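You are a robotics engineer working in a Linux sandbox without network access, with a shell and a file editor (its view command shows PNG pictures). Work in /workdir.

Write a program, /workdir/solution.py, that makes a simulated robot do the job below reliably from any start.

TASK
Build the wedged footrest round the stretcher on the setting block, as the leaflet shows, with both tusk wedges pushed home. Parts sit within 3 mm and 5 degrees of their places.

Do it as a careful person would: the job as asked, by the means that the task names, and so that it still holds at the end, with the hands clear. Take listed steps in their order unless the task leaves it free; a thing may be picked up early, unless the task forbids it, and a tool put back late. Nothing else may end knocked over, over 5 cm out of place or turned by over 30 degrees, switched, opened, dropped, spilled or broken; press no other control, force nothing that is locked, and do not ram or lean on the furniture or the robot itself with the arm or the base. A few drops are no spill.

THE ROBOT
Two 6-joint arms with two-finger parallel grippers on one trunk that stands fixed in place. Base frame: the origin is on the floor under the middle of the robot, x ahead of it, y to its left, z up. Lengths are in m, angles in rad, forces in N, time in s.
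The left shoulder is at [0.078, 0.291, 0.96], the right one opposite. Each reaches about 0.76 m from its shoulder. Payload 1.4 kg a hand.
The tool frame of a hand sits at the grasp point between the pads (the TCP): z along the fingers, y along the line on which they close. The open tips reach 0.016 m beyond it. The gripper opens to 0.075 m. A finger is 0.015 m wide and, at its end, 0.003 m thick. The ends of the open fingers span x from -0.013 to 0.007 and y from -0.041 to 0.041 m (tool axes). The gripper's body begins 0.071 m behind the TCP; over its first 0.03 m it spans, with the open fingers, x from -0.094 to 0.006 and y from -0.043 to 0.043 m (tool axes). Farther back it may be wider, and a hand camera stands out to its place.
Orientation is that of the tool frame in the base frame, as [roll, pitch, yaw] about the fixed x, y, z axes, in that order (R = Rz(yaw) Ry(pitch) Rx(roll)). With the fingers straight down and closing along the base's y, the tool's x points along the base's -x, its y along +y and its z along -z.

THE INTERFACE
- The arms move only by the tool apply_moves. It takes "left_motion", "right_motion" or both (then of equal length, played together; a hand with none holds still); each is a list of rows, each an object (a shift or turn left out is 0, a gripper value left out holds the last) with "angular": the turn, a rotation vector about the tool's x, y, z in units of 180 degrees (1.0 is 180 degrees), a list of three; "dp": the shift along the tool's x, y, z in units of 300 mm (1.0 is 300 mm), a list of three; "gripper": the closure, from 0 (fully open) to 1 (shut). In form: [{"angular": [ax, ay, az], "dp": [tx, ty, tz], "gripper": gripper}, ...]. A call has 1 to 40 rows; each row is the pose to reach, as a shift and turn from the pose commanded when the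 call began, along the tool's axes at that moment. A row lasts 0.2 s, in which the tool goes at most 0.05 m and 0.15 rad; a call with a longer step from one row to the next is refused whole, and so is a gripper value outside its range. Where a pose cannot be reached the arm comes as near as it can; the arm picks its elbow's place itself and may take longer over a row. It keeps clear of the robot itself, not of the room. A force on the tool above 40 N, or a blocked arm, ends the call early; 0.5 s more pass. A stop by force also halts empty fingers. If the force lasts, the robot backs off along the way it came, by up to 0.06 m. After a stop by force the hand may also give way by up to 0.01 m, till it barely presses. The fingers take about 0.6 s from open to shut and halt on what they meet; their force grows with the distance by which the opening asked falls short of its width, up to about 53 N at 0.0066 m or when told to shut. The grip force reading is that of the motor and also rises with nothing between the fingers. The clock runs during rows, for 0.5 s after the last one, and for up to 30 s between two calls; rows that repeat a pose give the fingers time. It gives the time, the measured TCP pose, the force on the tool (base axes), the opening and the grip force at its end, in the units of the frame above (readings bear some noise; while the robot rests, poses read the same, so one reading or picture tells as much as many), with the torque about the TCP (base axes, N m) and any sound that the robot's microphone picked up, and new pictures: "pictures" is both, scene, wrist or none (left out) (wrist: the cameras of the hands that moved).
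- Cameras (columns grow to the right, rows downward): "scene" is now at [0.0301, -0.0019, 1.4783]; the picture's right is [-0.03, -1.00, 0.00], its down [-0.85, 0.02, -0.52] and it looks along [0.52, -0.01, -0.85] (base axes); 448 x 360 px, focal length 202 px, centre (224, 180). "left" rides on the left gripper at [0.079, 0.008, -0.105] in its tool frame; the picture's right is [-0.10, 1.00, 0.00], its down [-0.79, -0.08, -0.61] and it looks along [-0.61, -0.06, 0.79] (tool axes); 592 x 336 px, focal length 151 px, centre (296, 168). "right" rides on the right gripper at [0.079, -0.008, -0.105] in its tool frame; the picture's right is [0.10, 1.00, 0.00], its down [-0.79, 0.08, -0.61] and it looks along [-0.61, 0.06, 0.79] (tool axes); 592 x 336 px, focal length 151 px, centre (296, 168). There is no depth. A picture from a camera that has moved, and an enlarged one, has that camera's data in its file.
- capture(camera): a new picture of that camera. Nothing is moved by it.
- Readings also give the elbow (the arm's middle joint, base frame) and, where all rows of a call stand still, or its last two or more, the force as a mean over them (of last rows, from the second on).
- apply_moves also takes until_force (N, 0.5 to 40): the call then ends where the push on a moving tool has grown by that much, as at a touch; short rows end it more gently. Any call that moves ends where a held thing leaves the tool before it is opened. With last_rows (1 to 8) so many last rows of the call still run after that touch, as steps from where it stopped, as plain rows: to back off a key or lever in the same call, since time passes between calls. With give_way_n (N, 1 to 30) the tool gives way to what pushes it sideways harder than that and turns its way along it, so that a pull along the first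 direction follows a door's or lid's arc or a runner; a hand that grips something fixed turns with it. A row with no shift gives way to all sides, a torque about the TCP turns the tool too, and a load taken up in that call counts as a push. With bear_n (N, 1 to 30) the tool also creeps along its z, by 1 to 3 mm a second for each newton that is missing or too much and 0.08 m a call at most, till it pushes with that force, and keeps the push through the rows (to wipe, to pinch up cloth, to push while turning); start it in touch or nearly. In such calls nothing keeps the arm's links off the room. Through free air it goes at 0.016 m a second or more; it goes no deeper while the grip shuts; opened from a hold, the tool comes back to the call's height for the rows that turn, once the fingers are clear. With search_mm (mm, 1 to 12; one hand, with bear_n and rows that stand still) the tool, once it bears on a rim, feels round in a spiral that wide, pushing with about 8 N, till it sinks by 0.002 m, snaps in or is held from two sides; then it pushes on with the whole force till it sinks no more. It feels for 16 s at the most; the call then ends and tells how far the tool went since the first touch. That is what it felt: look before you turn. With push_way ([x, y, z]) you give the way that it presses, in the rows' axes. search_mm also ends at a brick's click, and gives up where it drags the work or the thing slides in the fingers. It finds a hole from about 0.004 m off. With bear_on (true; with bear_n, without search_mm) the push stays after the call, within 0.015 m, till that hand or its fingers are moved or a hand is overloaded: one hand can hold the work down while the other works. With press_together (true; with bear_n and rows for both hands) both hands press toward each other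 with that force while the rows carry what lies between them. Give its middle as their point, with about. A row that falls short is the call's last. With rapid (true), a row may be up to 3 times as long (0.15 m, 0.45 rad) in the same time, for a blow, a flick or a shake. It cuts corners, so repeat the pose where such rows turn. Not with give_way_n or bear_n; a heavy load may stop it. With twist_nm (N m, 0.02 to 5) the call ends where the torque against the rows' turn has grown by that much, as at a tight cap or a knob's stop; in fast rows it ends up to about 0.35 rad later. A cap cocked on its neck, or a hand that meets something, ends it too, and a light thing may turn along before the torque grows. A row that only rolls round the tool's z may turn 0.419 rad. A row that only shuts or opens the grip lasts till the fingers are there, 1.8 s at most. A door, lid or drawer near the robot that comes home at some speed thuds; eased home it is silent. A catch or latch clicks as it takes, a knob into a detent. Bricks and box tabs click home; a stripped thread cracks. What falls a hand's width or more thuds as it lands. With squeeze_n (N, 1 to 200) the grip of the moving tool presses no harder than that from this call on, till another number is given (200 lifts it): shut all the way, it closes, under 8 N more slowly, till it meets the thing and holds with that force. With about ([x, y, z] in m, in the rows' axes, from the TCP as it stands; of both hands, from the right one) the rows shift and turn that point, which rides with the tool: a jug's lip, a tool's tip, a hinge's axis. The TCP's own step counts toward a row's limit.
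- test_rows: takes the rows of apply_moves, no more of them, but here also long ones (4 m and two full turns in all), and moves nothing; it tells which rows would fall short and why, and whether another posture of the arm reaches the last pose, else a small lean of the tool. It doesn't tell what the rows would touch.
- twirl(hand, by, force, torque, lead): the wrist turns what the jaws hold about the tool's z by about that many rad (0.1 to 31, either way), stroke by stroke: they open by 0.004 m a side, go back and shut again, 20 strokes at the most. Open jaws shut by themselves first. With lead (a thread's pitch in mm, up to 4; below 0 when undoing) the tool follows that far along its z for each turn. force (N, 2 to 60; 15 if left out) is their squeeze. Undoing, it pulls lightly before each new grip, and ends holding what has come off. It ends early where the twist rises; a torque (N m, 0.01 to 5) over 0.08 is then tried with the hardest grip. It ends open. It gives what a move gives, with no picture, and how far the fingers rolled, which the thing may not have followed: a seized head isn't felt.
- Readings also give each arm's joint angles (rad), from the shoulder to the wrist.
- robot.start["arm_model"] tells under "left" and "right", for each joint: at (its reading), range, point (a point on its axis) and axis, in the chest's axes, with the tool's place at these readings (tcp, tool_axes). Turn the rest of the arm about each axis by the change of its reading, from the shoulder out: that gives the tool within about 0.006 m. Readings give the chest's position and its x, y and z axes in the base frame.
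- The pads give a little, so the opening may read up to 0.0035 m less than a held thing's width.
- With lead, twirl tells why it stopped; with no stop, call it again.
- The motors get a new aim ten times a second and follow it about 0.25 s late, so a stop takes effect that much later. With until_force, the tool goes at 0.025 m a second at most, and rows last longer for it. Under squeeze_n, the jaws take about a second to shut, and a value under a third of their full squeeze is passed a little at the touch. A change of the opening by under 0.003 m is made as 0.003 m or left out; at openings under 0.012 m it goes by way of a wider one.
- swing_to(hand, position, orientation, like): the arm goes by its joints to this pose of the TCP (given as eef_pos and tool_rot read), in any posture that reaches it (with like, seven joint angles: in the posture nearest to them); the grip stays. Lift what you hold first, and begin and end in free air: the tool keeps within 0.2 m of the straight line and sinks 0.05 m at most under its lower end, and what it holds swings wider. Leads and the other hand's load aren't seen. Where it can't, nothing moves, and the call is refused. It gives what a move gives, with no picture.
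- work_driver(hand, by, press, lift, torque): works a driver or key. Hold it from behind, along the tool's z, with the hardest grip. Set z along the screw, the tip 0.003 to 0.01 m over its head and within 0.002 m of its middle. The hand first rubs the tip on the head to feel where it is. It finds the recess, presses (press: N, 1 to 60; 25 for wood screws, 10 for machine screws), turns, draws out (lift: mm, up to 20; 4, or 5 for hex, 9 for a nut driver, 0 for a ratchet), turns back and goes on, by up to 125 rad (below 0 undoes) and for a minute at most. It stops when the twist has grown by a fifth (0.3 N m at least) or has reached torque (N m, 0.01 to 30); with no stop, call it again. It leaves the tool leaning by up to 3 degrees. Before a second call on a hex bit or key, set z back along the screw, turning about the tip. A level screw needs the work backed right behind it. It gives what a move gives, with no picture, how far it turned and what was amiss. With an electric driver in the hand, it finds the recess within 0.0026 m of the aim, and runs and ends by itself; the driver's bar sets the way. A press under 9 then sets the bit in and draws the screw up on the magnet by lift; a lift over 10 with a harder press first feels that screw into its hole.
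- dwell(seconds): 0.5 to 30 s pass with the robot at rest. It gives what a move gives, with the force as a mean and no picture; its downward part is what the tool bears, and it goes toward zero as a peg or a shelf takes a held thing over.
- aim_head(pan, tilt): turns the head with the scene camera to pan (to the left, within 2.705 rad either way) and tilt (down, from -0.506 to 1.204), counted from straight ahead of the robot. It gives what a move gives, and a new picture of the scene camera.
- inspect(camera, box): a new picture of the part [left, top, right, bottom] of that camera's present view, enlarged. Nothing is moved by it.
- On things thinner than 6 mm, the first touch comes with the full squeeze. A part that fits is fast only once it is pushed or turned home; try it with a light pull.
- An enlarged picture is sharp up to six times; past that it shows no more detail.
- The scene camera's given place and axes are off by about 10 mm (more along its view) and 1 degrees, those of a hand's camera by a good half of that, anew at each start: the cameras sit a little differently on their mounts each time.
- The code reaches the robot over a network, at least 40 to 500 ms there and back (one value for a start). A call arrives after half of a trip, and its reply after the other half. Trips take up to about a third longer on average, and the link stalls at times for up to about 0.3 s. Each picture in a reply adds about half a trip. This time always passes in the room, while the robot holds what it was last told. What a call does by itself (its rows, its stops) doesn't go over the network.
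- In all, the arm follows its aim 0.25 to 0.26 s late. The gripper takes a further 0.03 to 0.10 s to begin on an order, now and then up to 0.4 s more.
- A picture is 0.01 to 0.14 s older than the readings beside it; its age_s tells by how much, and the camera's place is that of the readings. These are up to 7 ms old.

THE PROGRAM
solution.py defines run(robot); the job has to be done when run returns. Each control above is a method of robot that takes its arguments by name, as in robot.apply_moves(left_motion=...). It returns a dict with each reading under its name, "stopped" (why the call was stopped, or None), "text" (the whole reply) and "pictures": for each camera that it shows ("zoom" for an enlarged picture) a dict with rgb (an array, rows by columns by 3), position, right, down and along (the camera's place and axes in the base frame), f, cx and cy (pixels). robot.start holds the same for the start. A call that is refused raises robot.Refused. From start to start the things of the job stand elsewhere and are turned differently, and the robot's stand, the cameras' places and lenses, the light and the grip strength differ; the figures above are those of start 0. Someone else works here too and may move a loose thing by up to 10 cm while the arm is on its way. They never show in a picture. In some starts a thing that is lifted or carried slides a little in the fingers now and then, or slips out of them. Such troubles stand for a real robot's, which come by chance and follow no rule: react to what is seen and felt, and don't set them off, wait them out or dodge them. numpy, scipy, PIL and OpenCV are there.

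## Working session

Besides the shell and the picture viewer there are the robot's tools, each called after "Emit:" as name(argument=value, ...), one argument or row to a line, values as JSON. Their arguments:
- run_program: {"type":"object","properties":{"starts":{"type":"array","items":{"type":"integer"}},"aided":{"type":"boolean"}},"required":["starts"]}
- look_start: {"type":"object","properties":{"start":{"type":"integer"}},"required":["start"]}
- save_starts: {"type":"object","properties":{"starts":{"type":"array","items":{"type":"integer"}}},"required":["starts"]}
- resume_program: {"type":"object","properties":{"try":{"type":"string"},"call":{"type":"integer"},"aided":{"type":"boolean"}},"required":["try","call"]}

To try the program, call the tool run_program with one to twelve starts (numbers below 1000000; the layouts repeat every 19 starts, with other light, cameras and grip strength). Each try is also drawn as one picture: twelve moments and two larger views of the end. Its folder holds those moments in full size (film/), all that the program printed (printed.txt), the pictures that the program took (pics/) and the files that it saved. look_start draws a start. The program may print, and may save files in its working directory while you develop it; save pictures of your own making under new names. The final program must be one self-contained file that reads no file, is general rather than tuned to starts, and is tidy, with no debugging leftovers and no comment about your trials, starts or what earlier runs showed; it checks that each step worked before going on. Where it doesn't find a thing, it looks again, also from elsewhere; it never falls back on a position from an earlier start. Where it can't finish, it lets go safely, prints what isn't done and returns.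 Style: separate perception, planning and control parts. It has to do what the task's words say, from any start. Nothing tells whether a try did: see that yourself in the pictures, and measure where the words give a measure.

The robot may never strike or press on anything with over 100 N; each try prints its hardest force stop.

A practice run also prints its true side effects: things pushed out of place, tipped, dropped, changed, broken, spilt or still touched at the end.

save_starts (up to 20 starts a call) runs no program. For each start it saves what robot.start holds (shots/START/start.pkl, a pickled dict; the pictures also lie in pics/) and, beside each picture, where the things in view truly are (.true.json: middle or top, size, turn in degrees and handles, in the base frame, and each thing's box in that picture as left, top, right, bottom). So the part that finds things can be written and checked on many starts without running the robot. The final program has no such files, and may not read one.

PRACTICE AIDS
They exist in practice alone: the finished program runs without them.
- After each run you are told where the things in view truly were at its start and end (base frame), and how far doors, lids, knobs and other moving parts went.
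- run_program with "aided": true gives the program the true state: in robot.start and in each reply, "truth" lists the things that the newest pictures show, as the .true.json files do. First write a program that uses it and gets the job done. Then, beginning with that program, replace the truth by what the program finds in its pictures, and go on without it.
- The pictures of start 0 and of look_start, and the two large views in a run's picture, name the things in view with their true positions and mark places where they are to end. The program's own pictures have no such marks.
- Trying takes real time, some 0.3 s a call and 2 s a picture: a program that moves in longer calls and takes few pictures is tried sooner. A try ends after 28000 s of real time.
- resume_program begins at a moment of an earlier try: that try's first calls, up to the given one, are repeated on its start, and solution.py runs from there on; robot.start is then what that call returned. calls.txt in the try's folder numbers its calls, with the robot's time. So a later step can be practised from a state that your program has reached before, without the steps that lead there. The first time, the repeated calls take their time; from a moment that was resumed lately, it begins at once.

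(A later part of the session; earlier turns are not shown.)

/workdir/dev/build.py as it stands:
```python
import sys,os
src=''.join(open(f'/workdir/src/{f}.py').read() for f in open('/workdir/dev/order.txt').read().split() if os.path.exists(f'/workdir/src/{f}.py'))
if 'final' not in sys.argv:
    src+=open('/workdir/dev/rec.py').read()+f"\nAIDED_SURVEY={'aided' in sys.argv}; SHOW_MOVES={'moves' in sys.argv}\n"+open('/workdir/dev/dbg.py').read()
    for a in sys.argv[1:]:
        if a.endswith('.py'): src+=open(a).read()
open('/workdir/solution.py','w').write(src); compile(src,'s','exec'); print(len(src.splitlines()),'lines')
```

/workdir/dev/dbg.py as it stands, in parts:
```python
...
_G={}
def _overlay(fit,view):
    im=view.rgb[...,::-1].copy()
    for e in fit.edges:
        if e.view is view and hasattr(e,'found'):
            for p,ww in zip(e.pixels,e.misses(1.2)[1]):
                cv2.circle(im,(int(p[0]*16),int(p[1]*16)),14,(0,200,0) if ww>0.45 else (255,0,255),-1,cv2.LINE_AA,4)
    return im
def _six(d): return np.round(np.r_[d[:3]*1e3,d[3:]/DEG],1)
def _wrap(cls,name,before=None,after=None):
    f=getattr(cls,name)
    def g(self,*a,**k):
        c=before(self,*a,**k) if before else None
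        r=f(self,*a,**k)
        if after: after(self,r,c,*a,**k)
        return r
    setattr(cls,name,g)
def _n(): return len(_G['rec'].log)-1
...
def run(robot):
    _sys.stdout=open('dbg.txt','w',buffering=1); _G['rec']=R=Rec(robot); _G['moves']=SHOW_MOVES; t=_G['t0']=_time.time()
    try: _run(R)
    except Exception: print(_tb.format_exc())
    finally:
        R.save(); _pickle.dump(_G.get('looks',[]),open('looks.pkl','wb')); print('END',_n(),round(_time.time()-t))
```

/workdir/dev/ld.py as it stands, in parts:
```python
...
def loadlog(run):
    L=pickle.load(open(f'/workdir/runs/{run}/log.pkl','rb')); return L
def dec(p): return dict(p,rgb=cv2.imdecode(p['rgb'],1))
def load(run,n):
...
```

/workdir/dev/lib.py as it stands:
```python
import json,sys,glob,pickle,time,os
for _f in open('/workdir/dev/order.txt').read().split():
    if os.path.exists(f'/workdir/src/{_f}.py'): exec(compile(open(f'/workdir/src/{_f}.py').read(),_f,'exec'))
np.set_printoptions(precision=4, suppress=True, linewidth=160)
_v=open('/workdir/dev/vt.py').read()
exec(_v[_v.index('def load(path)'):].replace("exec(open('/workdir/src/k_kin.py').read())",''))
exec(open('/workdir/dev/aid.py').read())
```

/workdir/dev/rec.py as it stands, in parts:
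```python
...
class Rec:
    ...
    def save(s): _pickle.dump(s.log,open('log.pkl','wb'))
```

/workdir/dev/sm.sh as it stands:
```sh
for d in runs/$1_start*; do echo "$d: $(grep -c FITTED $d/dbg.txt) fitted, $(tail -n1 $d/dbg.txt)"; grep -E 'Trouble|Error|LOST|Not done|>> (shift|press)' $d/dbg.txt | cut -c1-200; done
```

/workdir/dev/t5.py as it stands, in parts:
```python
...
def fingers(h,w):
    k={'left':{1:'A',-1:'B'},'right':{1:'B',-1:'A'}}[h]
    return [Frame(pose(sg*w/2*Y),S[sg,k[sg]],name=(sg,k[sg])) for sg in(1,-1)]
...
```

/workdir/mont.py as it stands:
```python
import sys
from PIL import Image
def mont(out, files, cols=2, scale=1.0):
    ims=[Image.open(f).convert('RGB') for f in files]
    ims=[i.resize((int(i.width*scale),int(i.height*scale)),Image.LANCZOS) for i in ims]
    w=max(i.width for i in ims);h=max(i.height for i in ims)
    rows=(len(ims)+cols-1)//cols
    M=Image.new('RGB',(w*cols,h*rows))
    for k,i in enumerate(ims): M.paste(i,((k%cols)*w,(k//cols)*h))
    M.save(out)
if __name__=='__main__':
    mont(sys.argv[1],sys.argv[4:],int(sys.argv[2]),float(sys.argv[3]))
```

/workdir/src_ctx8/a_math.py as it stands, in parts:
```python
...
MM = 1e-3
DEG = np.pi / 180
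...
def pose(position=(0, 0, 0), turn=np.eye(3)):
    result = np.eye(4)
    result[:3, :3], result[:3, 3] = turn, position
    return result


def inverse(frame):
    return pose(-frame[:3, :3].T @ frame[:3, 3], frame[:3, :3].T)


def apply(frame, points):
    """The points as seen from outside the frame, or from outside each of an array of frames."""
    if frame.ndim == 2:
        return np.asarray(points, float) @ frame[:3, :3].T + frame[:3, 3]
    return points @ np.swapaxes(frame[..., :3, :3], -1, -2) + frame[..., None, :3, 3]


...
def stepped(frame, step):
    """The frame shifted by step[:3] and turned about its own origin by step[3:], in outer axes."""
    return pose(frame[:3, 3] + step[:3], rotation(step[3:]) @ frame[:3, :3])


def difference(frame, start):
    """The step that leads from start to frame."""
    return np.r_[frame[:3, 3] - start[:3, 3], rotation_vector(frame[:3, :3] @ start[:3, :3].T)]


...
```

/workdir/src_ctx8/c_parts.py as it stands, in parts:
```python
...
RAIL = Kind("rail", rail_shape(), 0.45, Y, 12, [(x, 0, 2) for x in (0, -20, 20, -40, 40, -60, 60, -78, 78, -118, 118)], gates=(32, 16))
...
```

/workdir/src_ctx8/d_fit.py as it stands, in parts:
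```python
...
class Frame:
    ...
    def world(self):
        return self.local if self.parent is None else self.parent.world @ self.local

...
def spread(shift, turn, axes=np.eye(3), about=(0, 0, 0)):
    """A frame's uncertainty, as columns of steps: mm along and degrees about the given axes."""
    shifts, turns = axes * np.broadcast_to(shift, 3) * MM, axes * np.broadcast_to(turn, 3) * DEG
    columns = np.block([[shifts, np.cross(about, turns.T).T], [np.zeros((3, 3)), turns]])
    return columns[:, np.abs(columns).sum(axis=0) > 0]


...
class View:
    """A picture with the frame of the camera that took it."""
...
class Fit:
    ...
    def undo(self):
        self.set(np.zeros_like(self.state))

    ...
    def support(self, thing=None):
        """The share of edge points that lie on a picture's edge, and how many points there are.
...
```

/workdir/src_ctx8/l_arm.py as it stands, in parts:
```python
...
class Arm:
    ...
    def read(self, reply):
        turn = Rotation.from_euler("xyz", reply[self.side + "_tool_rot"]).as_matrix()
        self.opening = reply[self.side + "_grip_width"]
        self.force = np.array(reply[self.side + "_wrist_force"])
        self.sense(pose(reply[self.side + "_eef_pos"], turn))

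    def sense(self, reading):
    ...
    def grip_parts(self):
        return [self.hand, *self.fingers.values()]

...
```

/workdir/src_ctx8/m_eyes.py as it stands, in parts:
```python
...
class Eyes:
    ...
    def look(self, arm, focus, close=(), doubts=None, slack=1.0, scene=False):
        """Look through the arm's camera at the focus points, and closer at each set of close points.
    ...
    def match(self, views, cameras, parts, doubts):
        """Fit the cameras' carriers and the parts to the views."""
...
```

```bash
cd /workdir; bash dev/sm.sh 027; grep -v '  move' runs/027_start117/dbg.txt | tail -n 75 | cut -c1-260
```

```text
runs/027_start114: 11 fitted, END 461 1222
runs/027_start115: 11 fitted, END 425 1016
runs/027_start116: 11 fitted, END 476 1258
[25] >> shift peg holder 
[403] look l hand[-0.4  0.1  0.1 -0.   0.1 -0. ] tre:0.69/99 leg:0.98/35 tre:1.00/157 | tre[-20.8  11.1   0.    0.    0.   -0.2] LOST ['tread'] (1.5s)
Trouble: the tread is not where it was
runs/027_start117: 3 fitted, END 318 890
[25] >> shift rail 
[173] >> shift wedge 
[266] >> press  left 
[287] >> shift rail 
[303] look r hand[0. 0. 0. 0. 0. 0.] str:0.00/20 peg:0.67/3 leg:1.00/8 rai:0.70/45 leg:0.42/61 rai:0.53/131 peg:1.00/1 peg:1.00/1 peg:1.00/3 wed:0.28/11 |  LOST ['rail'] (2.5s)
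Trouble: the rail is not where it was
Trouble: there is no spot to put the rail down
Trouble: there is no spot to put the rail down
Not done. Parts not in their places: rail, rail, peg, peg, peg, peg, tread, tread
runs/027_start118: 11 fitted, END 521 1300
[25] >> shift peg holder 
[187] >> press  right 
runs/027_start119: 11 fitted, END 501 1233
[159] >> press  right 
[179] >> shift wedge 
runs/027_start120: 11 fitted, END 514 1292
[25] >> shift peg holder 
[183] >> press  right 
runs/027_start121: 11 fitted, END 524 1399
[25] >> shift leg 
[53] >> shift tread 
[53] >> shift tread 
Trouble: the tread can't be got out of the way
[63] >> shift tread 
Trouble: the tread has been moved
[137] plan wedge [ 422. -198.  777.] ('right', array([ 4.,  0., 32.]), 'tilt', 0, 'yaw', -81, -91, 'lean', 0, 1, 'drop', 0) (1.0s)
[140] look r hand[ 0.2  0.4 -0.8 -0.1  0.   0. ] str:0.97/147 peg:1.00/83 leg:0.88/58 rai:1.00/13 leg:0.92/62 peg:1.00/7 peg:1.00/8 wed:1.00/19 | str[-0.2 -1.3  0.   0.   0.  -0.1]  (0.9s)
[143] look r hand[-0.1  0.8 -0.2 -0.1 -0.2  0.1] str:1.00/167 peg:1.00/166 leg:0.93/41 rai:0.94/17 leg:0.95/88 peg:0.87/12 peg:1.00/8 wed:0.98/88 |   (1.7s)
[147] opening 0 [0.0109]
[150] look r hand[ 0.6  0.5  0.   0.1 -0.2  0. ] str:0.98/58 peg:1.00/43 rai:1.00/21 leg:0.89/217 wed:0.98/59 | wed[-1.7 -0.1  0.7  0.4 -1.5  0. ]  (1.2s)
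[153] look r hand[ 0.7 -0.5  0.9 -0.1 -0.1 -0.1] str:0.96/63 peg:1.00/34 rai:0.95/118 leg:0.94/570 rai:0.95/156 wed:0.98/73 | str[-0.2  1.4  0.   0.   0.   0.2]  (2.3s)
[154] >> sink right  33  
[158] look r hand[-0.6  0.3  0.2 -0.1  0.  -0. ] str:0.99/241 peg:1.00/94 leg:0.99/157 rai:0.97/93 leg:0.95/841 rai:1.00/44 wed:0.95/51 |   (3.6s)
[162] >> drive right   
[166] look r hand[-0.1 -0.   0.5  0.1 -0.1 -0.1] str:0.99/227 peg:1.00/91 leg:1.00/159 rai:0.92/36 leg:0.97/667 rai:0.97/28 |   (2.7s)
[168] opening 0.0189 [0.0189]
[173] look r hand[ 0.1  0.1  0.4 -0.   0.  -0.1] str:1.00/268 peg:1.00/84 leg:1.00/159 rai:0.98/37 leg:0.97/717 rai:1.00/42 wed:0.97/26 |   (2.6s)
[173] FITTED wedge 1 0 [ 0.1  0.  -0.6] 0.3 504s [[391, 24, 777, -82.0, 0], [551, -267, 805, -90.0, 0]]
[173] >> shift wedge 
[175] look r hand[ 2.6 -1.3 -1.3 -0.4 -0.2 -0. ] peg:1.00/82 leg:1.00/45 tre:1.00/30 tre:1.00/127 peg:1.00/11 peg:1.00/9 wed:1.00/20 | tre[-0.9 -1.4  0.   0.   0.   0.2]  (1.1s)
[178] look r hand[ 0.8  0.   0.5 -0.2 -0.1 -0. ] peg:1.00/166 tre:1.00/21 tre:1.00/187 peg:1.00/19 peg:1.00/9 wed:0.98/88 |   (1.6s)
[183] opening 0 [0.0111]
[186] look r hand[ 0.4 -0.   0.  -0.3 -0.1 -0. ] peg:1.00/33 tre:1.00/116 tre:1.00/179 wed:0.98/41 | wed[-1.   0.2  0.3 -0.2 -1.4  0. ]  (0.9s)
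[186] >> deliver 
[189] look r hand[-0.6  1.3 -0.1  0.1  0.   0.1] str:0.97/187 peg:1.00/118 leg:1.00/49 rai:0.94/48 leg:0.96/315 rai:0.90/44 peg:1.00/7 peg:1.00/8 wed:0.98/57 |   (2.3s)
[190] >> sink right  13  
[196] look r hand[-0.2  0.4  0.1  0.1 -0.1  0. ] str:1.00/239 peg:1.00/350 leg:0.94/77 rai:0.96/23 leg:1.00/130 rai:1.00/3 tre:1.00/34 peg:1.00/10 peg:1.00/9 peg:0.95/20 peg:1.00/29 wed:0.96/87 |   (3.3s)
[200] opening 0.0191 [0.019]
[205] look r hand[ 0.5 -0.3 -0.1  0.1 -0.1  0. ] str:0.98/210 peg:1.00/375 leg:0.98/66 rai:1.00/21 leg:0.96/103 tre:1.00/30 peg:1.00/10 peg:1.00/9 peg:1.00/18 peg:1.00/20 wed:0.99/108 |   (3.0s)
[205] plan wedge [ 420. -193.  776.] ('left', array([10., -0., 29.]), 'tilt', 49, 'yaw', -82, -91, 'lean', 0, 1, 'drop', 0) (68.9s)
[208] look l hand[ 1.  -0.1 -1.7  0.4 -0.1  0. ] str:1.00/41 peg:1.00/26 rai:0.93/65 leg:0.98/156 rai:1.00/36 wed:1.00/30 |   (1.2s)
[211] look l hand[-1.4  0.2 -0.5 -0.1 -0.3 -0.1] str:1.00/110 peg:1.00/108 rai:1.00/141 leg:0.98/185 rai:0.99/97 peg:1.00/16 peg:1.00/57 wed:0.98/94 |   (1.7s)
[215] opening 0 [0.0111]
[218] look l hand[ 0.4  0.1 -0.   0.1  0.   0. ] str:1.00/33 rai:0.94/122 leg:0.92/193 rai:0.97/53 wed:1.00/56 |   (1.0s)
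[221] look l hand[-0.2 -0.8  1.  -0.3 -0.1  0.1] str:0.91/191 peg:0.97/190 leg:0.97/516 rai:0.92/47 leg:0.98/135 rai:0.97/33 peg:0.87/18 peg:0.79/32 peg:0.89/25 peg:0.78/21 wed:0.99/75 | peg[-0.1  1.6  0.   0.   0.  -0.4]  (2.7s)
[222] >> sink left  33  
[229] look l hand[ 0.2  0.4 -0.6  0.   0.1 -0. ] str:0.93/363 peg:0.98/207 leg:0.97/706 rai:0.93/14 leg:0.95/289 peg:1.00/8 peg:0.87/15 peg:1.00/32 peg:0.87/31 wed:0.99/111 wed:1.00/7 |   (2.8s)
[235] >> drive left   
[239] look l hand[ 0.6  1.2  0.8 -0.4  0.1  0.1] str:0.85/371 peg:0.99/170 leg:0.98/632 rai:1.00/1 leg:0.97/216 peg:1.00/17 peg:1.00/23 peg:1.00/36 wed:1.00/60 wed:1.00/7 | str[-0.2 -1.4  0.   0.   0.  -0.2] leg[ 0.2 -0.7  0.3 -0.1  1.9  0.2]  (4.9s)
[243] look l hand[ 0.8  0.9  1.  -0.4  0.1  0.1] str:0.90/371 peg:1.00/167 leg:0.99/632 rai:1.00/5 leg:0.99/215 peg:1.00/16 peg:1.00/15 peg:1.00/36 wed:0.97/60 wed:1.00/7 |   (3.6s)
[247] look l hand[ 0.5  0.4  1.5 -0.6  0.2  0. ] str:0.90/372 peg:0.99/166 leg:0.99/624 rai:1.00/5 leg:0.99/214 peg:1.00/16 peg:1.00/15 peg:1.00/36 wed:0.95/61 wed:1.00/7 |   (4.4s)
[251] look l hand[ 0.3  0.3  1.9 -0.6  0.2  0. ] str:0.88/372 peg:0.99/167 leg:0.99/620 rai:1.00/5 leg:0.99/214 peg:1.00/16 peg:1.00/15 peg:1.00/37 wed:0.96/58 wed:1.00/7 |   (3.4s)
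[255] look l hand[ 0.5  0.2  2.4 -0.6  0.2  0. ] str:0.89/372 peg:0.99/166 leg:0.99/617 rai:1.00/5 leg:0.97/216 peg:1.00/17 peg:1.00/15 peg:1.00/36 wed:1.00/70 wed:1.00/7 |   (3.8s)
[259] look l hand[ 0.7  0.   3.5 -0.7  0.   0. ] str:0.89/375 peg:0.99/161 leg:0.99/610 rai:1.00/5 leg:0.98/215 peg:1.00/17 peg:1.00/15 peg:1.00/35 wed:0.99/57 wed:1.00/7 |   (3.6s)
[261] opening 0.0191 [0.019]
[266] look l hand[-0.3 -0.2 -0.7 -0.1  0.2 -0. ] str:0.88/420 peg:0.98/187 leg:0.96/651 rai:1.00/25 leg:0.99/280 rai:0.94/18 peg:1.00/12 peg:0.67/15 peg:1.00/23 peg:0.91/36 wed:0.95/109 wed:1.00/7 | wed[-0.2  0.2  4.7 -0.1  2.  -1.5]  (5.4s)
   press with left tilt 41
[266] >> press  left 
[269] look l hand[-0.4 -0.1 -0.3 -0.   0.  -0. ] str:0.82/263 peg:0.99/87 leg:0.95/560 rai:0.98/80 leg:0.92/121 rai:1.00/29 peg:1.00/18 peg:1.00/13 wed:0.97/111 | wed[ 0.7  0.9 -0.2  0.1  0.3  2. ]  (2.2s)
[274] look l hand[-0.2  0.1  0.6 -0.  -0.1 -0. ] str:0.86/396 peg:0.99/125 leg:0.96/636 rai:0.98/87 leg:0.96/339 rai:1.00/30 tre:1.00/21 peg:1.00/20 peg:1.00/18 wed:0.97/122 wed:1.00/8 |   (3.5s)
[278] >> drive left   
[281] look l hand[-0.3 -0.8  1.5 -0.  -0.1 -0.1] str:0.76/234 peg:0.98/91 leg:0.94/462 rai:0.99/95 leg:0.95/112 rai:1.00/31 tre:1.00/22 peg:1.00/23 peg:1.00/17 wed:0.97/78 | leg[ 0.  -0.1  0.1 -0.  -1.8  0.2] wed[-0.3 -0.1 -5.9  0.3 -1.7 -1.1]  (3.8s)
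[287] look l hand[-0.7 -1.   1.   0.  -0.1 -0.2] str:0.87/436 peg:1.00/114 leg:0.96/633 rai:0.98/86 leg:0.97/356 rai:0.98/30 peg:1.00/17 peg:1.00/18 wed:0.98/121 wed:1.00/8 |   (3.2s)
[287] FITTED wedge -1 0 [ 0.4  1.1 -1.7] 0.4 766s [[552, -33, 805, 90.0, 0], [551, -269, 805, -90.0, 0]]
[287] >> shift rail 
[290] look r hand[-0.4 -0.3 -0.3  0.2  0.1 -0.1] str:1.00/34 peg:0.96/58 leg:0.77/16 rai:1.00/80 leg:0.95/79 rai:0.97/143 tre:0.98/42 peg:1.00/6 peg:0.69/8 wed:0.95/14 | str[ 0.   1.4  0.   0.   0.  -0. ]  (1.2s)
[292] look r hand[-0.6  0.6 -0.7  0.2 -0.   0. ] str:1.00/2 peg:0.91/34 leg:0.66/6 rai:0.97/92 tre:1.00/16 leg:0.93/55 rai:0.97/104 tre:0.96/19 |   (1.0s)
[296] opening 0 [0.0111]
[299] look r hand[ 0.2  0.4  0.5  0.  -0.1  0.1] str:0.94/23 peg:1.00/2 leg:0.91/8 rai:0.97/28 tre:0.97/23 leg:0.97/55 rai:1.00/105 tre:0.80/18 wed:0.94/12 | rai[-1.5  0.3 -2.5 -0.2  4.1  0.7]  (1.9s)
[299] >> deliver 
[299] >> stand right 
[301] look r hand[0.5 0.5 0.4 0.1 0.1 0. ] str:0.90/24 peg:0.98/34 leg:0.97/25 rai:0.84/46 tre:0.77/22 leg:0.97/75 rai:0.68/154 tre:0.98/34 peg:1.00/6 wed:1.00/12 | rai[-11.2  -0.   -7.9  -0.7  11.3  -0.1]  (1.9s)
[303] look r hand[0. 0. 0. 0. 0. 0.] str:0.00/20 peg:0.67/3 leg:1.00/8 rai:0.70/45 leg:0.42/61 rai:0.53/131 peg:1.00/1 peg:1.00/1 peg:1.00/3 wed:0.28/11 |  LOST ['rail'] (2.5s)
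Trouble: the rail is not where it was
[303] >> take_stock
[303] >> retire left
[303] >> retire right
[304] opening 0 [0.0111]
Trouble: there is no spot to put the rail down
[306] >> take_stock
[306] >> retire left
[306] >> retire right
[307] opening 0 [0.0111]
Trouble: there is no spot to put the rail down
[309] >> retire left
[309] >> retire right
[310] opening 0 [0.0111]
[316] opening 0.019200000000000002 [0.0192]
Not done. Parts not in their places: rail, rail, peg, peg, peg, peg, tread, tread
END 318 890
```

```bash
cd /workdir; grep -v '  move' runs/027_start117/dbg.txt | head -n 24 | cut -c1-260; cd runs/027_start117; ls ov_029* ov_030*; python3 /workdir/mont.py /workdir/v/a.png 2 1 ov_0292.jpg ov_0299.jpg ov_0301.jpg ov_0303.jpg
```

```text
mount left [ 3.4 -2.2 -1.1  0.2 -0.  -0.4]
mount right [ 5.9  1.4 -2.1  0.1 -0.1  0.1]
[15] map None
[17] look l hand[ 0.9 -4.6  5.4 -0.   1.6 -2.5] tre:1.00/82 tre:0.94/37 |   (2.1s)
[19] look l hand[-0.8  5.9  2.4 -1.9  0.4 -0.8] str:0.93/46 peg:0.86/59 rai:1.00/65 tre:0.91/50 leg:0.93/92 rai:1.00/2 tre:0.84/60 wed:0.95/14 wed:0.83/16 |   (1.8s)
[22] look r hand[-8.4 -1.1  8.7 -0.3  1.7 -0.1] str:0.98/43 peg:0.90/28 rai:0.99/66 leg:0.98/148 rai:0.93/22 wed:1.00/7 |   (3.6s)
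[24] look r hand[-0.5 -0.1 -1.9 -0.2 -0.2  0.4] str:1.00/39 peg:1.00/64 leg:0.91/20 rai:0.96/95 tre:0.94/71 leg:1.00/26 rai:1.00/7 tre:0.96/59 wed:0.63/12 wed:1.00/9 |   (1.6s)
[25] found s(550,-153,-91) p(407,-84,-83) l(569,26,85) r(383,-436,58) t(506,249,4) l(559,-385,99) r(608,-161,100) t(484,113,174)
[25] >> shift rail 
[27] look r hand[-1.8 -6.7 -1.6 -0.4 -0.5 -0.2] str:0.97/79 peg:1.00/46 leg:0.95/31 rai:1.00/17 tre:1.00/2 leg:0.92/224 rai:1.00/53 tre:0.89/12 wed:1.00/9 wed:0.96/16 |   (1.3s)
[29] look r hand[ 1.   0.4  1.7 -0.  -0.3 -0.1] str:0.96/25 leg:0.81/36 tre:1.00/3 leg:1.00/54 rai:0.95/93 tre:0.75/4 |   (0.9s)
[34] opening 0 [0.0113]
[37] look r hand[-0.3  1.1  0.1 -0.  -0.1 -0. ] str:0.96/154 peg:0.88/84 leg:0.93/35 tre:0.95/17 rai:0.98/53 tre:0.99/48 peg:0.82/10 peg:1.00/10 peg:0.72/11 peg:0.83/13 wed:0.97/26 |   (1.1s)
[37] >> deliver 
[37] >> stand right 
[39] look r hand[ 2.1  0.1  1.4  0.4 -0.2  0.2] str:0.87/103 rai:0.96/28 leg:0.87/171 rai:1.00/53 | rai[ 2.2  0.2  0.   0.   0.  -0.3] leg[-5.4 -0.8  0.   0.   0.   0.6]  (1.1s)
[41] look r hand[ 0.4  1.2  0.   0.2  0.  -0. ] str:0.79/72 rai:0.97/110 leg:0.91/63 rai:0.98/53 | leg[-1.3 -1.1  0.   0.   0.   0.1]  (0.8s)
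[48] opening 0.019299999999999998 [0.0193]
[51] look r hand[ 0.3  0.3  0.2 -0.   0.   0.1] str:0.97/109 leg:1.00/2 rai:0.93/102 leg:0.95/158 rai:1.00/90 | leg[-1.3 -0.2  0.   0.   0.   0.2]  (0.7s)
[51] plan leg [570.  26. 800.] ('left', array([ 0.,  6., 43.]), 'tilt', 50, 'yaw', -5, 0, 'lean', 0, 1, 'drop', 0) (0.1s)
[54] look l hand[ 0.7  1.2 -0.9  0.2 -0.4  0. ] str:0.98/181 leg:0.98/102 tre:1.00/40 leg:0.95/33 rai:0.97/22 tre:0.92/43 |   (1.0s)
[56] look l hand[-0.5 -0.2 -0.   0.1 -0.1 -0.1] str:0.93/195 leg:0.92/170 tre:0.96/86 |   (1.1s)
[60] opening 0 [0.0195]
[63] look l hand[ 0.  -0.7 -0.8  0.   0.1 -0.1] str:0.98/137 leg:1.00/97 tre:1.00/23 rai:1.00/30 tre:0.93/28 |   (0.8s)
ov_0290.jpg
ov_0292.jpg
ov_0299.jpg
ov_0301.jpg
ov_0303.jpg
```

View /workdir/v/a.png

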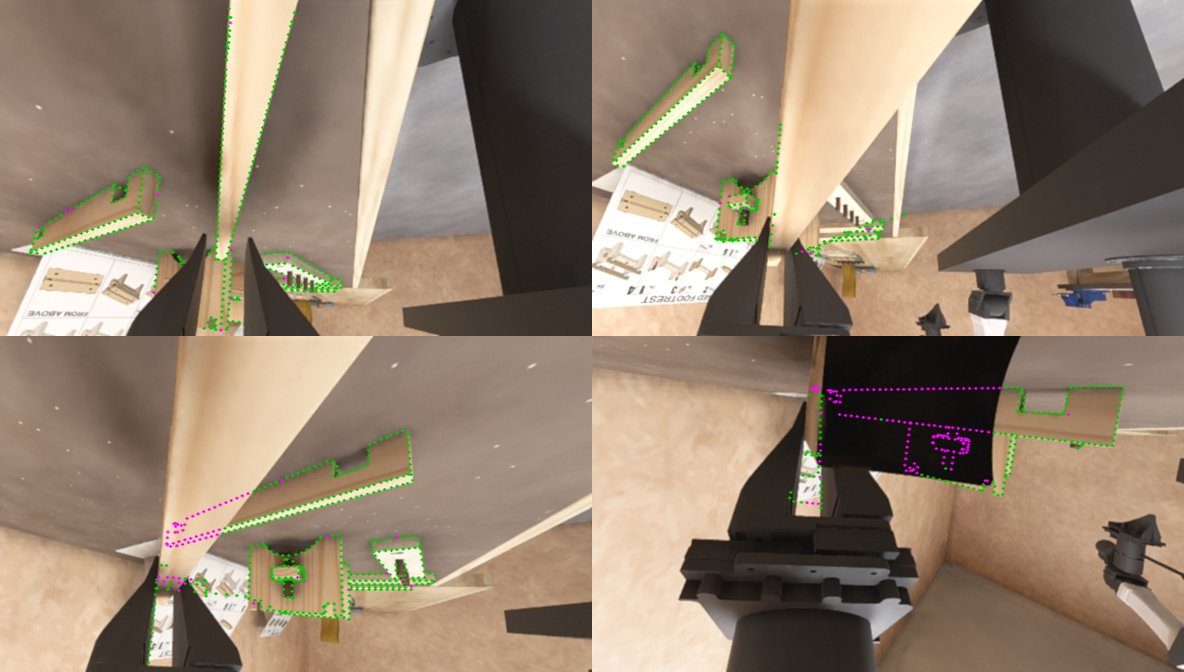

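```bash
cd /workdir; cat dev/ld.py; cat > dev/t34.py <<'E'
import sys,pickle
exec(open('/workdir/dev/ld.py').read())
run='027_start117'
L=loadlog(run) if 'loadlog' in globals() else None
looks=pickle.load(open(f'/workdir/runs/{run}/looks.pkl','rb'))
for lk in looks:
    if lk['n'] in (292,299,301,303):
        h=lk['hand']; print(lk['n'],'tilt',np.arctan2(-h[2,0],-h[2,2])/DEG,'tcp',np.round(h[:3,3]*1e3),'cam',np.round((h@lk['mount'])[:3,3]*1e3))
        for nm,w,par in lk['parts']:
            if nm=='rail': print('  est',par,np.round(w[:3,3]*1e3),round(np.arccos(w[2,2])/DEG,1), 'cam in part',np.round(apply(inverse(w),(h@lk['mount'])[:3,3])*1e3),'tcp',np.round(apply(inverse(w),h[:3,3])*1e3))
        for k in range(lk['n'],lk['n']-3,-1):
            if 'truth' in L[k]['r']: print('  true',[(t['centre'],t['yaw'],t['tilt']) for t in L[k]['r']['truth'] if t['name']=='notched rail']); break
E
python3 dev/t34.py
```

```text
exec(open('/workdir/dev/t17.py').read().split("if __name__")[0])
def loadlog(run):
    L=pickle.load(open(f'/workdir/runs/{run}/log.pkl','rb')); return L
def dec(p): return dict(p,rgb=cv2.imdecode(p['rgb'],1))
def load(run,n):
    L=loadlog(run); st=dict(L[0]['r']); st['pictures']={k:dec(p) for k,p in st['pictures'].items()}
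    _G['rec']=F=Fake(st); J=Job(F); b=J.bench
    S=[s for s in pickle.load(open(f'/workdir/runs/{run}/states.pkl','rb')) if s['n']<=n][-1]
    fr=[*b.parts,*[a.hand for a in J.rig.arms]]
    for p,(l,i) in zip(b.parts,S['parts']): p.local,p.parent=l,None if i is None else fr[i]
    b.block.parent=None; b.block.local,b.holder_home=S['block'],S['home']; b.table=FakeTable(S['block']); b.table.bare=S['bare'].astype(float)
    b.leaflets=[Frame(l,Shape(grain=100).add_solid(k/MM),name='leaflet') for l,k in S['leaflets']]; J.eyes.head.local=S['head']
    for a,d in zip(J.rig.arms,S['arms']):
        a.state,a.covariance,a.opening,a.rest,a.rest_place=d['state'],d['covariance'],d['opening'],d['rest'],d['rest_place']; a.camera.local=d['mount']; a.sense(d['reading']); a.command=a.reading
    def put(m): print('   SHIFT',m.part.name,m.arm.side,'lean',round(np.linalg.norm(difference(m.take,m.grip)[3:])/DEG),np.round(m.way_out[-1]*1e3),_six(difference(m.goal,m.part.world))[[0,1,5]]); m.part.local,m.part.parent=m.place,m.base
    J.skills.pick=lambda m:None; J.skills.deliver=put; J.L=L
    return J
292 tilt 39.902649504114464 tcp [ 380. -442.  797.] cam [ 315. -557.  825.]
  est None [ 385. -436.  756.] 0.0 cam in part [-140.   -5.   69.] tcp [-7.  1. 41.]
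  est None [ 559. -437.  756.] 0.0 cam in part [-262.  -75.   69.] tcp [-177.   28.   41.]
  true [([0.389, -0.435, 0.756], 59.0, 0), ([0.563, -0.434, 0.756], 11.0, 0)]
299 tilt 40.17791662892825 tcp [ 384. -441.  903.] cam [ 319. -557.  931.]
  est hand [ 385. -438.  899.] 4.3 cam in part [-138.   -6.   22.] tcp [-4. -0.  4.]
  est None [ 558. -438.  756.] 0.0 cam in part [-257.  -75.  175.] tcp [-173.   28.  147.]
  true [([0.39, -0.436, 0.894], 59.0, 0), ([0.563, -0.434, 0.756], 11.0, 0)]
301 tilt 44.04261737056802 tcp [ 546. -560.  850.] cam [ 452. -657.  868.]
  est hand [ 550. -555.  859.] 11.6 cam in part [-140.   -6.  -19.] tcp [ -4.  -0. -11.]
  est None [ 558. -439.  756.] 0.0 cam in part [-141. -197.  112.] tcp [ -33. -118.   94.]
  true [([0.555, -0.553, 0.843], 44.0, 4), ([0.563, -0.434, 0.756], 11.0, 0)]
303 tilt 55.488200204163384 tcp [ 557. -564.  777.] cam [ 462. -660.  768.]
  est hand [ 560. -561.  787.] 0.5 cam in part [-140.   -6.  -19.] tcp [ -4.  -0. -11.]
  est None [ 558. -439.  756.] 0.0 cam in part [-133. -202.   12.] tcp [ -23. -123.   21.]
  true [([0.567, -0.556, 0.772], 43.0, 7), ([0.563, -0.434, 0.756], 11.0, 0)]
```

```bash
cd /workdir; cat dev/relook.py; cat dev/t17.py; cat dev/rec.py
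```

```text
exec(open('/workdir/dev/lib.py').read())
NK={k.name:k for k in (STRETCHER,LEG,RAIL,TREAD,HOLDER,WEDGE,PEG)}
class FakeArm:
    pass
def rebuild(L,lk):
    """views, hand frame, head frame, parts (held one rides on hand)"""
    hand=Frame(lk['hand'],PALM); cam=Frame(lk['mount'],CAMERA,hand); head=Frame(lk['head']) if lk['head'] is not None else None
    shapes=[PALM,FINGERS[1],FINGERS[-1],CAMERA,UPPER_ARM,FOREARM,WRIST]; own=0 if lk['arm']=='left' else 1
    scr=[[Frame(w,s) for w,s in zip(a,shapes)] for a in lk['screens']]
    for f in scr[own][:4]: f.attach(hand)
    parts=[Part(NK[n],w) for n,w,_ in lk['parts']]; held=None
    for p,(n,w,par) in zip(parts,lk['parts']):
        if par=='hand': p.attach(hand); held=p
        elif par=='stretcher': p.attach(parts[0])
        elif par=='peg holder': p.attach(parts[1])
    views=[]
    for k,c in enumerate(lk['cams']):
        P=pic(L[lk['n']-len(lk['cams'])+1+k]['r']['pictures']['zoom'])
        views.append(View(P,head if c=='scene' else cam,scr[0]+scr[1] if c=='scene' else scr[own][:3]+scr[1-own]))
    return views,hand,head,parts,held
def looks(run): return pickle.load(open(f'/workdir/runs/{run}/looks.pkl','rb'))
import json,pickle,time,sys
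exec(open('/workdir/solution.py').read())
def layout(s):
    t=json.load(open(f'/workdir/shots/{s}/pics/000_scene.true.json'))['things']
    for h in ('left','right'):
        for x in json.load(open(f'/workdir/shots/{s}/pics/000_{h}.true.json'))['things']:
            if not any(x['centre']==y['centre'] for y in t): t.append(x)
    return t
class Fake:
    def __init__(s,st): s.start=st; s.log=[0]
class FakeTable(TableMap):
    def __init__(s,st):
        P=s.points(0)-st[:3,3]; ok=(P[...,0]>-0.27)&(P[...,0]<0.3)&(P[...,1]>-0.52)&(P[...,1]<0.47)
        s.bare=cv2.distanceTransform(ok.astype(np.uint8),cv2.DIST_L2,3)*s.CELL
def make(s):
    _G['rec']=F=Fake(pickle.load(open(f'/workdir/shots/{s}/start.pkl','rb'))); J=Job(F); b=J.bench; T=layout(s); used=[]
    P=lambda t:upright(t['centre'],t['yaw']*DEG)
    for p in b.parts:
        if p.parent is None:
            c=[t for t in T if KINDS.get(t['name']) is p.kind and t not in used]
            if c: p.local=P(c[0]); used.append(c[0])
            else:
                a,c=[P(t) for t in T if t['name']=='tusk wedge']; p.local=upright(np.r_[(a[:2,3]+c[:2,3])/2-0.0028*a[:2,0],0.749],yaw_of(a))
    b.block.attach(None); st=b.stretcher.world; b.table=FakeTable(st)
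    b.leaflets=[Frame(upright((st[0,3]+0.16,st[1,3],0.74),0),Shape(grain=100).add_solid([(x,y,z) for x,z in ((0,0),(95,275),(200,275),(200,0)) for y in (-250,250)]))]
    b.leaflets=[]
    if s<10:
        L=pickle.load(open(f'/workdir/runs/014_start{s+19}/log.pkl','rb')); D=lambda p:dict(p,rgb=cv2.imdecode(p['rgb'],1)); w=D(L[6]['r']['pictures']['scene']); h=Frame(camera_pose(w))
        b.table=TableMap(View(w,h),[View(D(l['r']['pictures']['zoom']),h) for l in L[7:15]]); b.leaflets=b.table.find_leaflets(); b.table.mark_bare(b.parts)
    def put(m): print('   SHIFT',m.part.name,m.arm.side,'lean',round(np.linalg.norm(difference(m.take,m.grip)[3:])/DEG),np.round(m.way_out[-1]*1e3),_six(difference(m.goal,m.part.world))[[0,1,5]]); m.part.local,m.part.parent=m.place,m.base
    def pick(m): J.m=m
    J.skills.pick=pick; J.skills.deliver=put; b.holder_home=b.holder.world
    return J
if __name__=='__main__':
  _G['quiet']=True
  for s in map(int,sys.argv[1:]):
    J=make(s%19); b=J.bench; st=b.stretcher
    if s>18:
        rng=np.random.default_rng(s)
        for a in J.rig.arms: a.state=a.state+0.8*rng.standard_normal(17)*Arm.STATE_SPREAD
    t0=time.time(); out=[]
    try:
        J.clear_site(); t1=time.time()-t0
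        for seat in [SEATS[1],SEATS[0]]+SEATS[2:]:
            m=J.choose(seat); t=m.part.world@m.grip; m.part.parent,m.part.local=st,m.place
            out.append(f"{seat[0].name[0]}{m.arm.side[0].upper()}{np.arctan2(-t[2,0],-t[2,2])/DEG:.0f}"+(f'/L{np.linalg.norm(m.lean)/DEG:.0f}' if m.lean.any() else '')+(f'/T{np.linalg.norm(difference(m.take,m.grip)[3:])/DEG:.0f}' if np.abs(m.take-m.grip).max()>0.01 else '')+('*' if len(m.way_out)>1 else '')+(f'/D{m.drop*1e3:.0f}' if m.drop else '')+(f'@{(m.grip@pose(PAD*Z))[0,3]*1e3:.0f},{(m.grip@pose(PAD*Z))[2,3]*1e3:.0f}' if seat[0] is WEDGE else ''))
    except Trouble as e: out.append(str(e))
    print('layout',s,' '.join(out),f'{t1:.0f}s {time.time()-t0:.0f}s')


import pickle as _pickle, time as _time, zlib as _zlib
np.set_printoptions(precision=4, suppress=True, linewidth=170)
class Rec:
    """dev only: records every call"""
    def __init__(s, robot):
        s.r=robot; s.start=robot.start; s.Refused=robot.Refused; s.log=[]; s.tag={}; s.note('start',{},robot.start)
    def note(s,name,kw,r):
        d={k:v for k,v in r.items() if k!='pictures'}
        d['pictures']={c:{k:(cv2.imencode('.png',np.ascontiguousarray(v[...,:3]))[1] if k=='rgb' else v) for k,v in p.items()} for c,p in (r.get('pictures') or {}).items()}
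        s.log.append(dict(name=name,kw=kw,r=d,tag=dict(getattr(s,'tag',{}))))
    def __getattr__(s,name):
        f=getattr(s.r,name)
        def call(**kw):
            r=f(**kw); s.note(name,kw,r); return r
        return call
    def save(s): _pickle.dump(s.log,open('log.pkl','wb'))
```

```bash
cd /workdir; cat >> dev/dbg.py <<'E'
def _snap(self,arm,focus,close=(),doubts=None,**k):
    b=self.bench; fr=[*b.parts,*[a.hand for a in self.rig.arms]]
    _G.setdefault('snaps',[]).append(dict(n=_n(),arm=arm.side,focus=focus,close=close,doubts={b.parts.index(p):v for p,v in (doubts or {}).items()},k=k,head=self.head.local,
        parts=[(p.local,None if p.parent is None else fr.index(p.parent)) for p in b.parts],
        arms=[dict(state=a.state,covariance=a.covariance,reading=a.reading,opening=a.opening,mount=a.camera.local,rest=a.rest,rest_place=a.rest_place,held=a.held and b.parts.index(a.held)) for a in self.rig.arms]))
_wrap(Eyes,'look',_snap)
E
python3 - <<'E'
s=open('/workdir/dev/dbg.py').read()
s=s.replace("R.save(); ","R.save(); _pickle.dump(_G.get('snaps',[]),open('snaps.pkl','wb')); ")
open('/workdir/dev/dbg.py','w').write(s)
E
cat >> dev/ld.py <<'E'
def relook(run,n,snap=None):
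    """replay the look that ended at call n"""
    J=load(run,max(n,pickle.load(open(f'/workdir/runs/{run}/states.pkl','rb'))[0]['n'])); b=J.bench; fr=[*b.parts,*[a.hand for a in J.rig.arms]]
    S=snap or [s for s in pickle.load(open(f'/workdir/runs/{run}/snaps.pkl','rb')) if s['n']<n][-1]
    for p,(l,i) in zip(b.parts,S['parts']): p.local,p.parent=l,None if i is None else fr[i]
    J.eyes.head.local=S['head']
    for a,d in zip(J.rig.arms,S['arms']):
        a.state,a.covariance,a.opening,a.rest,a.rest_place=d['state'],d['covariance'],d['opening'],d['rest'],d['rest_place']; a.camera.local=d['mount']; a.sense(d['reading']); a.held=None if d['held'] is None else b.parts[d['held']]
    it=iter(J.L[S['n']+1:]); J.eyes.samples['scene']=dec(J.L[6]['r']['pictures']['scene']) if 'scene' in J.L[6]['r']['pictures'] else J.eyes.samples['scene']
    J.eyes.enlarge=lambda *a:dec(next(it)['r']['pictures']['zoom'])
    arm=J.rig.arms[S['arm']=='right']
    J.go=lambda:J.eyes.look(arm,S['focus'],S['close'],{b.parts[i]:v for i,v in S['doubts'].items()},**S['k'])
    return J
E
cat > dev/t35.py <<'E'
exec(open('/workdir/dev/ld.py').read())
import os; os.chdir('/workdir/v')
run='027_start117'; J=load(run,299); b=J.bench; arm=J.rig.arms[1]
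looks={l['n']:l for l in pickle.load(open(f'/workdir/runs/{run}/looks.pkl','rb'))}
lk=looks[299]
rail=min(b.loose(RAIL),key=lambda p:p.world[0,3]); 
w=[w for nm,w,par in lk['parts'] if par=='hand'][0]
arm.hand.local=lk['hand']; loc=inverse(lk['hand'])@w; rail.parent=arm.hand; rail.local=stepped(loc,-np.r_[np.array([-1.5,.3,-2.5])*MM,np.array([-.2,4.1,.7])*DEG]); arm.held=rail
for sign,f in arm.fingers.items(): f.local=pose(sign*0.0111/2*Y)
print('cam in rail',apply(inverse(rail.world),arm.camera.world[:3,3])*1e3)
v=View(dec(J.L[299]['r']['pictures']['zoom']),arm.camera,arm.grip_parts()); l0=rail.local.copy(); ims=[]
for loose in (0.01,1,1.6,3,8):
    rail.local=l0.copy(); arm.hand.local=lk['hand']
    fit=J.eyes.match([v],{arm.hand:spread(0.5,0.1)},b.parts,{rail:loose})
    print(loose,fit.support(rail),_six(difference(rail.local,l0))); ims.append(_overlay(fit,v)); fit.undo()
cv2.imwrite('a.png',np.vstack([np.hstack(ims[:2]),np.hstack(ims[2:4])]))
E
python3 dev/build.py moves; python3 dev/t35.py
```

```text
2366 lines
cam in rail [-136.9657   -5.4196   34.3402]
0.01 (0.7094616130376101, 55) [ 0.   0.1  0.   0.2 -0.   0.3]
1 (0.8154195292251838, 56) [-0.   0.2 -0.   0.1 -0.2  0.5]
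1.6 (0.745732291934993, 56) [ 0.1  0.2 -0.2  0.1 -0.2  0.5]
3 (0.7727087596444736, 29) [-0.1  0.3 -0.7 -0.2  5.   0.8]
8 (0.8506170248618132, 56) [-4.8  0.4  9.3 -0.2  7.5  0.5]
```

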